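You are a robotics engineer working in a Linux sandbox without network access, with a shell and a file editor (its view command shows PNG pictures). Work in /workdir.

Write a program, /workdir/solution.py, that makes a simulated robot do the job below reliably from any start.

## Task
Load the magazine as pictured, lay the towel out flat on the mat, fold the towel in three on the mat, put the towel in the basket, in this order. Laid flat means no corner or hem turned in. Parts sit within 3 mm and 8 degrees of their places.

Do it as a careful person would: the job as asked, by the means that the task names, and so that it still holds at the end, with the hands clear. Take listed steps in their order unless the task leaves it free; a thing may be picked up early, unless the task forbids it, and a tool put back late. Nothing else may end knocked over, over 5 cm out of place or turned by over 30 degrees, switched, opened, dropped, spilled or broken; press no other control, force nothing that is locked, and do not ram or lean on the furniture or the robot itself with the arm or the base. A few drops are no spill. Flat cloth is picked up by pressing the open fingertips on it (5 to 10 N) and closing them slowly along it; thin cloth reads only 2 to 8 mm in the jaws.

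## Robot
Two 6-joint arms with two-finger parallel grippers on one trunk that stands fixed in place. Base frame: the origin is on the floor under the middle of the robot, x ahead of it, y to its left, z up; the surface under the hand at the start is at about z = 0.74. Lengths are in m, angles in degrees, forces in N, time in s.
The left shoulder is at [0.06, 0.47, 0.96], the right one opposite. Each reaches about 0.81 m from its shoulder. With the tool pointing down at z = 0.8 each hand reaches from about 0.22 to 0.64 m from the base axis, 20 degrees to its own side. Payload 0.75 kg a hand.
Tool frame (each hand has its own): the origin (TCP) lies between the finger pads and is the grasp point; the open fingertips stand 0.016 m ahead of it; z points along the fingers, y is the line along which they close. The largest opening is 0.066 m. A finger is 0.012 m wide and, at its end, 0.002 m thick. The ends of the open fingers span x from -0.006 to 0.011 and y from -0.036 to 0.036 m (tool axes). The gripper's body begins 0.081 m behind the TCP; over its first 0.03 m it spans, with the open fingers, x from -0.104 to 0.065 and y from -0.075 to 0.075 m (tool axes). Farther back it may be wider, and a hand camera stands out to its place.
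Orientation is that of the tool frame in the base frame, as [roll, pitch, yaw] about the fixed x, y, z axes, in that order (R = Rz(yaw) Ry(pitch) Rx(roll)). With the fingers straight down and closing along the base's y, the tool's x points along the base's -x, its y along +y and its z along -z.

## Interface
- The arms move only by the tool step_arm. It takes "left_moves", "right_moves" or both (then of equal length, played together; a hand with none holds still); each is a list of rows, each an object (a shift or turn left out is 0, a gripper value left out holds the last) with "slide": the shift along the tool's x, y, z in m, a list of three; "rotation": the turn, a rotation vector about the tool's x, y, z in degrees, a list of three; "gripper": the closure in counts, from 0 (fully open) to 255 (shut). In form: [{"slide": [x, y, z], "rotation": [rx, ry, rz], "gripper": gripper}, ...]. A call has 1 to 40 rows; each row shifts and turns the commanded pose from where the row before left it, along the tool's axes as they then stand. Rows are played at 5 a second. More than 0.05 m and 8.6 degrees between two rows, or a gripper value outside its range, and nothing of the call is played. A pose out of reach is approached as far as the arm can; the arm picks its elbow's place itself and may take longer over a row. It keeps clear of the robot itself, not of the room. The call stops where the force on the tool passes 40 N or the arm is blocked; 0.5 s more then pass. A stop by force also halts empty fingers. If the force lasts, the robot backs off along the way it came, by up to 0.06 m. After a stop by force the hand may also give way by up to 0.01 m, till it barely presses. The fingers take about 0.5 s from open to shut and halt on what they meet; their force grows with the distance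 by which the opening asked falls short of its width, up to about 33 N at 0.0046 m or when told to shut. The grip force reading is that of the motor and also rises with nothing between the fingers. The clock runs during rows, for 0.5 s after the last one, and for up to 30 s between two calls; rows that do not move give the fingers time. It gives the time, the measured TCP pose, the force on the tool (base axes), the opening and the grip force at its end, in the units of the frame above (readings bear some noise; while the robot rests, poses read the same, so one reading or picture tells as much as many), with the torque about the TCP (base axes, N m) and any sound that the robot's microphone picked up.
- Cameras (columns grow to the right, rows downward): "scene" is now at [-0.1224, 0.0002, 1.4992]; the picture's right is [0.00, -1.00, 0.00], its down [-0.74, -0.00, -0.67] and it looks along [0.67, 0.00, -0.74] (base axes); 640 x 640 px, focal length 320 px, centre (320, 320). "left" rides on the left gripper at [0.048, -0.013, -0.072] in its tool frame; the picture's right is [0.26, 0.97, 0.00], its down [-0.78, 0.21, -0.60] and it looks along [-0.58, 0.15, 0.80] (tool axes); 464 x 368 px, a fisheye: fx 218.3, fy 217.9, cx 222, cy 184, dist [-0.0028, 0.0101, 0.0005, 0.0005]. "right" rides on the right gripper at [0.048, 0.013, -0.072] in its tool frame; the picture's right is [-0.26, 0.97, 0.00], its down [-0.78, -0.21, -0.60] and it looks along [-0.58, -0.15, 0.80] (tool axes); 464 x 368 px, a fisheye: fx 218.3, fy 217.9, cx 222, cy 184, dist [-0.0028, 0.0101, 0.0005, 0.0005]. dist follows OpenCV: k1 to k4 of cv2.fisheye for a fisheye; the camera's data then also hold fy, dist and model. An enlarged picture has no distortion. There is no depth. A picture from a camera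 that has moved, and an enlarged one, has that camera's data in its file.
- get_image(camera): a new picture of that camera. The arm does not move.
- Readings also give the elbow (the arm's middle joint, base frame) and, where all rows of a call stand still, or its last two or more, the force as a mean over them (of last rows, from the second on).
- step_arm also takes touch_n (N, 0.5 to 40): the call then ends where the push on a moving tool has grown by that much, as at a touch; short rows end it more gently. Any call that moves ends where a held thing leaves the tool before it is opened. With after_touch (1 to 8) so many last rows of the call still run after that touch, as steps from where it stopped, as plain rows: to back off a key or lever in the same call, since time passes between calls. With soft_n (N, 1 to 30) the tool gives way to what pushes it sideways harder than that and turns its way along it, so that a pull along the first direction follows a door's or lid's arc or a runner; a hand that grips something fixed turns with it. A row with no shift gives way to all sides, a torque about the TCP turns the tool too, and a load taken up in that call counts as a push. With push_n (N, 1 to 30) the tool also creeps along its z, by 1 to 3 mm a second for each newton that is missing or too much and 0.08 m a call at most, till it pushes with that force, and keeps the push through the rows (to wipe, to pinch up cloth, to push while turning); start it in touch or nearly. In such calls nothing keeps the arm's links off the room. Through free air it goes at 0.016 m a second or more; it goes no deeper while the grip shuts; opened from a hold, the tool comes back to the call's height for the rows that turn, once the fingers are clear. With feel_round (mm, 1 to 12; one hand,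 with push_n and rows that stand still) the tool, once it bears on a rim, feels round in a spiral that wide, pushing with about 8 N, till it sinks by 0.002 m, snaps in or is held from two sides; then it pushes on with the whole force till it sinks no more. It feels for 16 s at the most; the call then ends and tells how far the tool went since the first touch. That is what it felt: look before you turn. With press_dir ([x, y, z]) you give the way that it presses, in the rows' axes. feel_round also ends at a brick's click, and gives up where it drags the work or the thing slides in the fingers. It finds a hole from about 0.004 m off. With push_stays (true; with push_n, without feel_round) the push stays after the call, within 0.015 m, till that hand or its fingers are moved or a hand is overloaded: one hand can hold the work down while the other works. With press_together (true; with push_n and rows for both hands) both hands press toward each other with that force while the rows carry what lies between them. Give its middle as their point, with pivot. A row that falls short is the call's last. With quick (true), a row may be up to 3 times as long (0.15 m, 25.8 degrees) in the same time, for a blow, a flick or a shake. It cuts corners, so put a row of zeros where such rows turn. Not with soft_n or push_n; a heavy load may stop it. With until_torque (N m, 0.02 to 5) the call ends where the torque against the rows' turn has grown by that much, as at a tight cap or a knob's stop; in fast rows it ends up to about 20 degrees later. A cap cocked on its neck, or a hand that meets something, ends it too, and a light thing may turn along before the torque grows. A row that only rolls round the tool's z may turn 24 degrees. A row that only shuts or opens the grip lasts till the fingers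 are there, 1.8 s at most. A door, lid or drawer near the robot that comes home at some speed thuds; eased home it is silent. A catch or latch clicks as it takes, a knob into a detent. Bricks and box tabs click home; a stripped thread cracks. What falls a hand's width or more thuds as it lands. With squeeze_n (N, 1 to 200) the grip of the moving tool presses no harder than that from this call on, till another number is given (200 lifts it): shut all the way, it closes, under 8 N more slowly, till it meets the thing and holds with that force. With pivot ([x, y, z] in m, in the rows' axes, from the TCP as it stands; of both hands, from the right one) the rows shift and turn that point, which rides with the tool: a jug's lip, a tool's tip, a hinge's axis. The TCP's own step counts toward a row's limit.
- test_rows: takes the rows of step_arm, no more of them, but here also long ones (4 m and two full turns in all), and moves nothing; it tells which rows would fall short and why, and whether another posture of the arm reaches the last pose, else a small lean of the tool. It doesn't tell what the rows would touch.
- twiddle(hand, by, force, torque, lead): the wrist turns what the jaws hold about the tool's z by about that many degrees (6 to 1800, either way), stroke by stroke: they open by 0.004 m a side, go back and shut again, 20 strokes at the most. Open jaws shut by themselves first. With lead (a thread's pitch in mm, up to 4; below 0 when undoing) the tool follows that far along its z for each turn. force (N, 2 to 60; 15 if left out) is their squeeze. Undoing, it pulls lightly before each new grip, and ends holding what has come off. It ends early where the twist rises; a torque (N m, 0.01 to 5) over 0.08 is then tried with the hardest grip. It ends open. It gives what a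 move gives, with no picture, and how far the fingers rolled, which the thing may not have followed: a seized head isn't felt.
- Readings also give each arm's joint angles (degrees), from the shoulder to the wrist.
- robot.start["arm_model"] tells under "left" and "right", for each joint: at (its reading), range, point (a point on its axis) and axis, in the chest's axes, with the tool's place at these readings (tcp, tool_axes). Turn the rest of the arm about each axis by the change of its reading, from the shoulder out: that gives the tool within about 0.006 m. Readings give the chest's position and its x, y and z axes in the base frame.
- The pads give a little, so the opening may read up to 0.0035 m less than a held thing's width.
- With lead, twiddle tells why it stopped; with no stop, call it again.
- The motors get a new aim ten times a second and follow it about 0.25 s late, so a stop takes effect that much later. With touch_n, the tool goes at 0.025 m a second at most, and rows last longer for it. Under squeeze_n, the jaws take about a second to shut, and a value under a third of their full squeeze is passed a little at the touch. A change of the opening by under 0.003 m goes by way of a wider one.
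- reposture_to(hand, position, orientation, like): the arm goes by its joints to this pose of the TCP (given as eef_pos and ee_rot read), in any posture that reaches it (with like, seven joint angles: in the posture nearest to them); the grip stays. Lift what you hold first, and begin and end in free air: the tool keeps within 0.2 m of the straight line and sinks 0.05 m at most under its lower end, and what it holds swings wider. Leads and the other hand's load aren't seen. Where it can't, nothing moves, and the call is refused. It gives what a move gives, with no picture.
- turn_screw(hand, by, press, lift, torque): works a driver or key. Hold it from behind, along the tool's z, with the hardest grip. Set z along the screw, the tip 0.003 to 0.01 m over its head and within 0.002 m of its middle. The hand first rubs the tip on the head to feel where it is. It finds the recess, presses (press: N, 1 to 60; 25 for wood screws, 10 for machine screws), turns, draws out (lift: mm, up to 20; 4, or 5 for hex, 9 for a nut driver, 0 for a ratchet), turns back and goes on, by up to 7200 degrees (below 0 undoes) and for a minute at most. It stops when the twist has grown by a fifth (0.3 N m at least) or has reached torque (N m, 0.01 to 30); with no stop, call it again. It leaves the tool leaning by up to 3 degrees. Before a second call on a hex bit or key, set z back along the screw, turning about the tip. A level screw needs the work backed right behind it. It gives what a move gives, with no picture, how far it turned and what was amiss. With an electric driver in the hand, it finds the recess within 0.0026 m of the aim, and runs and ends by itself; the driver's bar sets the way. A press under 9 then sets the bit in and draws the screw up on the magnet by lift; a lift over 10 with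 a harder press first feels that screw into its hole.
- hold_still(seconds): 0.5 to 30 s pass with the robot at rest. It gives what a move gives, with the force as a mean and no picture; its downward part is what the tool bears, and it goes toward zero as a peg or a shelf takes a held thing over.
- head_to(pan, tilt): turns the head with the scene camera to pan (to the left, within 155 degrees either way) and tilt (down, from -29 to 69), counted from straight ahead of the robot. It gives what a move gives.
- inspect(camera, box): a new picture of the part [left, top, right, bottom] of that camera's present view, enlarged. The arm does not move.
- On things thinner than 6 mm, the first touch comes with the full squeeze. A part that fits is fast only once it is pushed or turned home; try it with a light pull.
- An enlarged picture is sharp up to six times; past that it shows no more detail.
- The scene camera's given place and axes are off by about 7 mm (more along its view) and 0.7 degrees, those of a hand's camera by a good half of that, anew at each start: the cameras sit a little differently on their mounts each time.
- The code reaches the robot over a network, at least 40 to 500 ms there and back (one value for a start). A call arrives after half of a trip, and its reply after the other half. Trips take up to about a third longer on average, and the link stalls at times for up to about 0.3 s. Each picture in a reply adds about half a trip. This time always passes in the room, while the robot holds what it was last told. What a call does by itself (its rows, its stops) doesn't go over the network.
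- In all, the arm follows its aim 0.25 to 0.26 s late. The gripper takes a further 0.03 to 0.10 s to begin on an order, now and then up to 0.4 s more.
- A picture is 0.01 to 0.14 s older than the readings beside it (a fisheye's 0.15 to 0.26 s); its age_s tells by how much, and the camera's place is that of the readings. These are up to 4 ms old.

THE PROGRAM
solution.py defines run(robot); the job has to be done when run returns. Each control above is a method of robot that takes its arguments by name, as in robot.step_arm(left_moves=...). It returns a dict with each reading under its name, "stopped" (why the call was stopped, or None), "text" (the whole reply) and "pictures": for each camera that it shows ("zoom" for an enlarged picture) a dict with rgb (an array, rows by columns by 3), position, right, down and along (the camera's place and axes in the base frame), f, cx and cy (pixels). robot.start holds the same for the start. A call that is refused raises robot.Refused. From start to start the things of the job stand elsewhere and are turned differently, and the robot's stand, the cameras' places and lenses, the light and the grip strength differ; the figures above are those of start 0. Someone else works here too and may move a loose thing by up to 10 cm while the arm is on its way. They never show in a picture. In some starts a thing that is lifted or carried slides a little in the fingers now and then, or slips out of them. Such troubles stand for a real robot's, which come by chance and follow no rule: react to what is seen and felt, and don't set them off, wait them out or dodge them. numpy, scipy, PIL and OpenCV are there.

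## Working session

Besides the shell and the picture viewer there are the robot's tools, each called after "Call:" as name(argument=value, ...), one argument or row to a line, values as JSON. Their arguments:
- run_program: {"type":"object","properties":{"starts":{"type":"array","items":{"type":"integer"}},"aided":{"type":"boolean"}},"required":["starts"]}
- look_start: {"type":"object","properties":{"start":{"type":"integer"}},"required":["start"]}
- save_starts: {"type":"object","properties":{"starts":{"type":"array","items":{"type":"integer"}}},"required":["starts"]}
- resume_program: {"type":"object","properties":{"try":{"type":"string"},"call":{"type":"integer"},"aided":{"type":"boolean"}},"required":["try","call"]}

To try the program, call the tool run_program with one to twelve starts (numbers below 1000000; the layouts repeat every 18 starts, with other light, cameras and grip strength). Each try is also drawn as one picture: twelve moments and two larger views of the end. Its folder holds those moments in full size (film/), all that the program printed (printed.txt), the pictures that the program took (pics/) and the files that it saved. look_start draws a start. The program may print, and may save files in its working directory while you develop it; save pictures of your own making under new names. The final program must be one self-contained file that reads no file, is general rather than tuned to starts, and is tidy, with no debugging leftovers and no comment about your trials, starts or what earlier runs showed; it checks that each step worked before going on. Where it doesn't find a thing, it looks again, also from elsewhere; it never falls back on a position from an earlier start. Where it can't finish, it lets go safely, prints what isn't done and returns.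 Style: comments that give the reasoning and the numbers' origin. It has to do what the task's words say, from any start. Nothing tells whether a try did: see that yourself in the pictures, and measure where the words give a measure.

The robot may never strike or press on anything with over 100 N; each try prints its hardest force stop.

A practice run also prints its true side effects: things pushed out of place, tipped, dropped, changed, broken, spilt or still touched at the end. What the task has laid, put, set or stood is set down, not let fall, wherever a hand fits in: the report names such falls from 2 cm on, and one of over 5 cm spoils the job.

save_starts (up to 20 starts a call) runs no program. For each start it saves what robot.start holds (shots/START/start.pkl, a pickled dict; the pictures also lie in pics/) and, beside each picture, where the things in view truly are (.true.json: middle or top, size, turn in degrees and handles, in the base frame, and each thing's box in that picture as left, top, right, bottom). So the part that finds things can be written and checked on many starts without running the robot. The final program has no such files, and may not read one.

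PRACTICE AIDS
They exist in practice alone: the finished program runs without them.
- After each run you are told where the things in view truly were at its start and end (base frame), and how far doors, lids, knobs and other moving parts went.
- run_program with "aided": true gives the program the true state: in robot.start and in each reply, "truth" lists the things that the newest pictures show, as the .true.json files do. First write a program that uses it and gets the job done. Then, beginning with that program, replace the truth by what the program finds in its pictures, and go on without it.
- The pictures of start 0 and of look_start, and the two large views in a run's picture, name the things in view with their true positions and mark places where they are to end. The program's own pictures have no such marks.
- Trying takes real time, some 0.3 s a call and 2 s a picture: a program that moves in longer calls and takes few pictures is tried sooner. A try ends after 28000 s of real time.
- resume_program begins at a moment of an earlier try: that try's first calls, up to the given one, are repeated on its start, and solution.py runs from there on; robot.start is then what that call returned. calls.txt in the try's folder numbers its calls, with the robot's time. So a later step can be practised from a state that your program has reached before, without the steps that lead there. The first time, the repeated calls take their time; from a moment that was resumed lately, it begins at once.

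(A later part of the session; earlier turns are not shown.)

View /workdir/m.png

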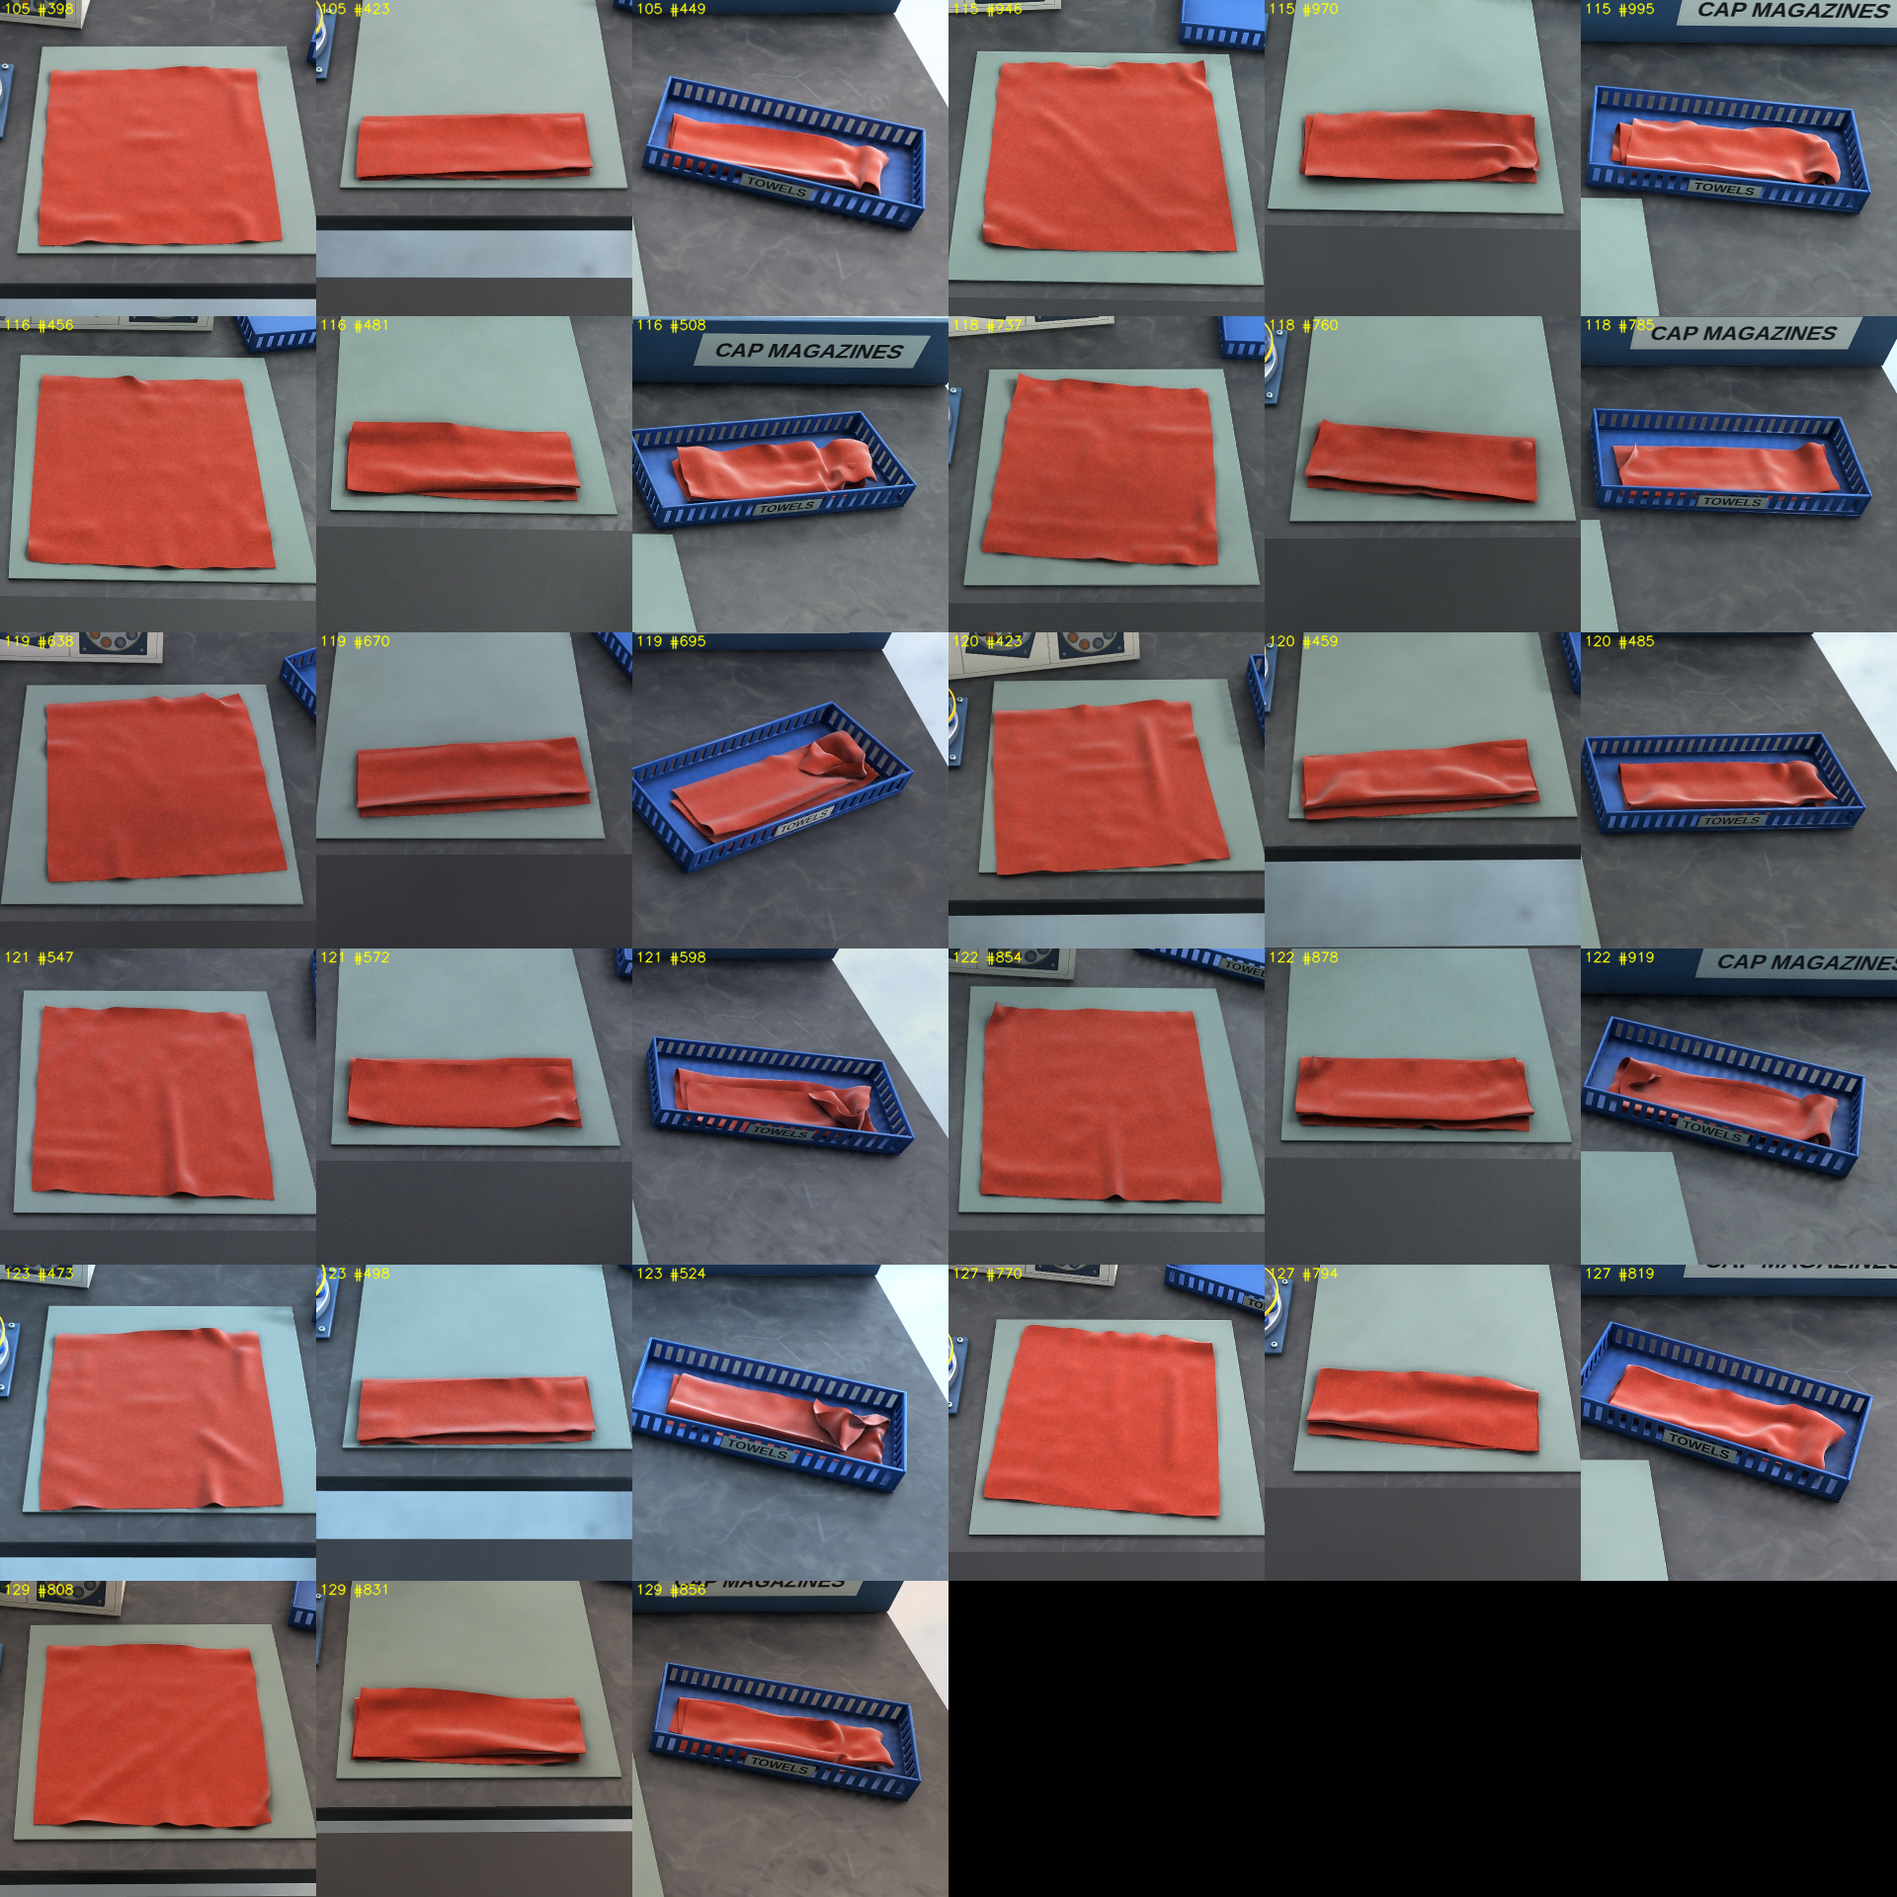

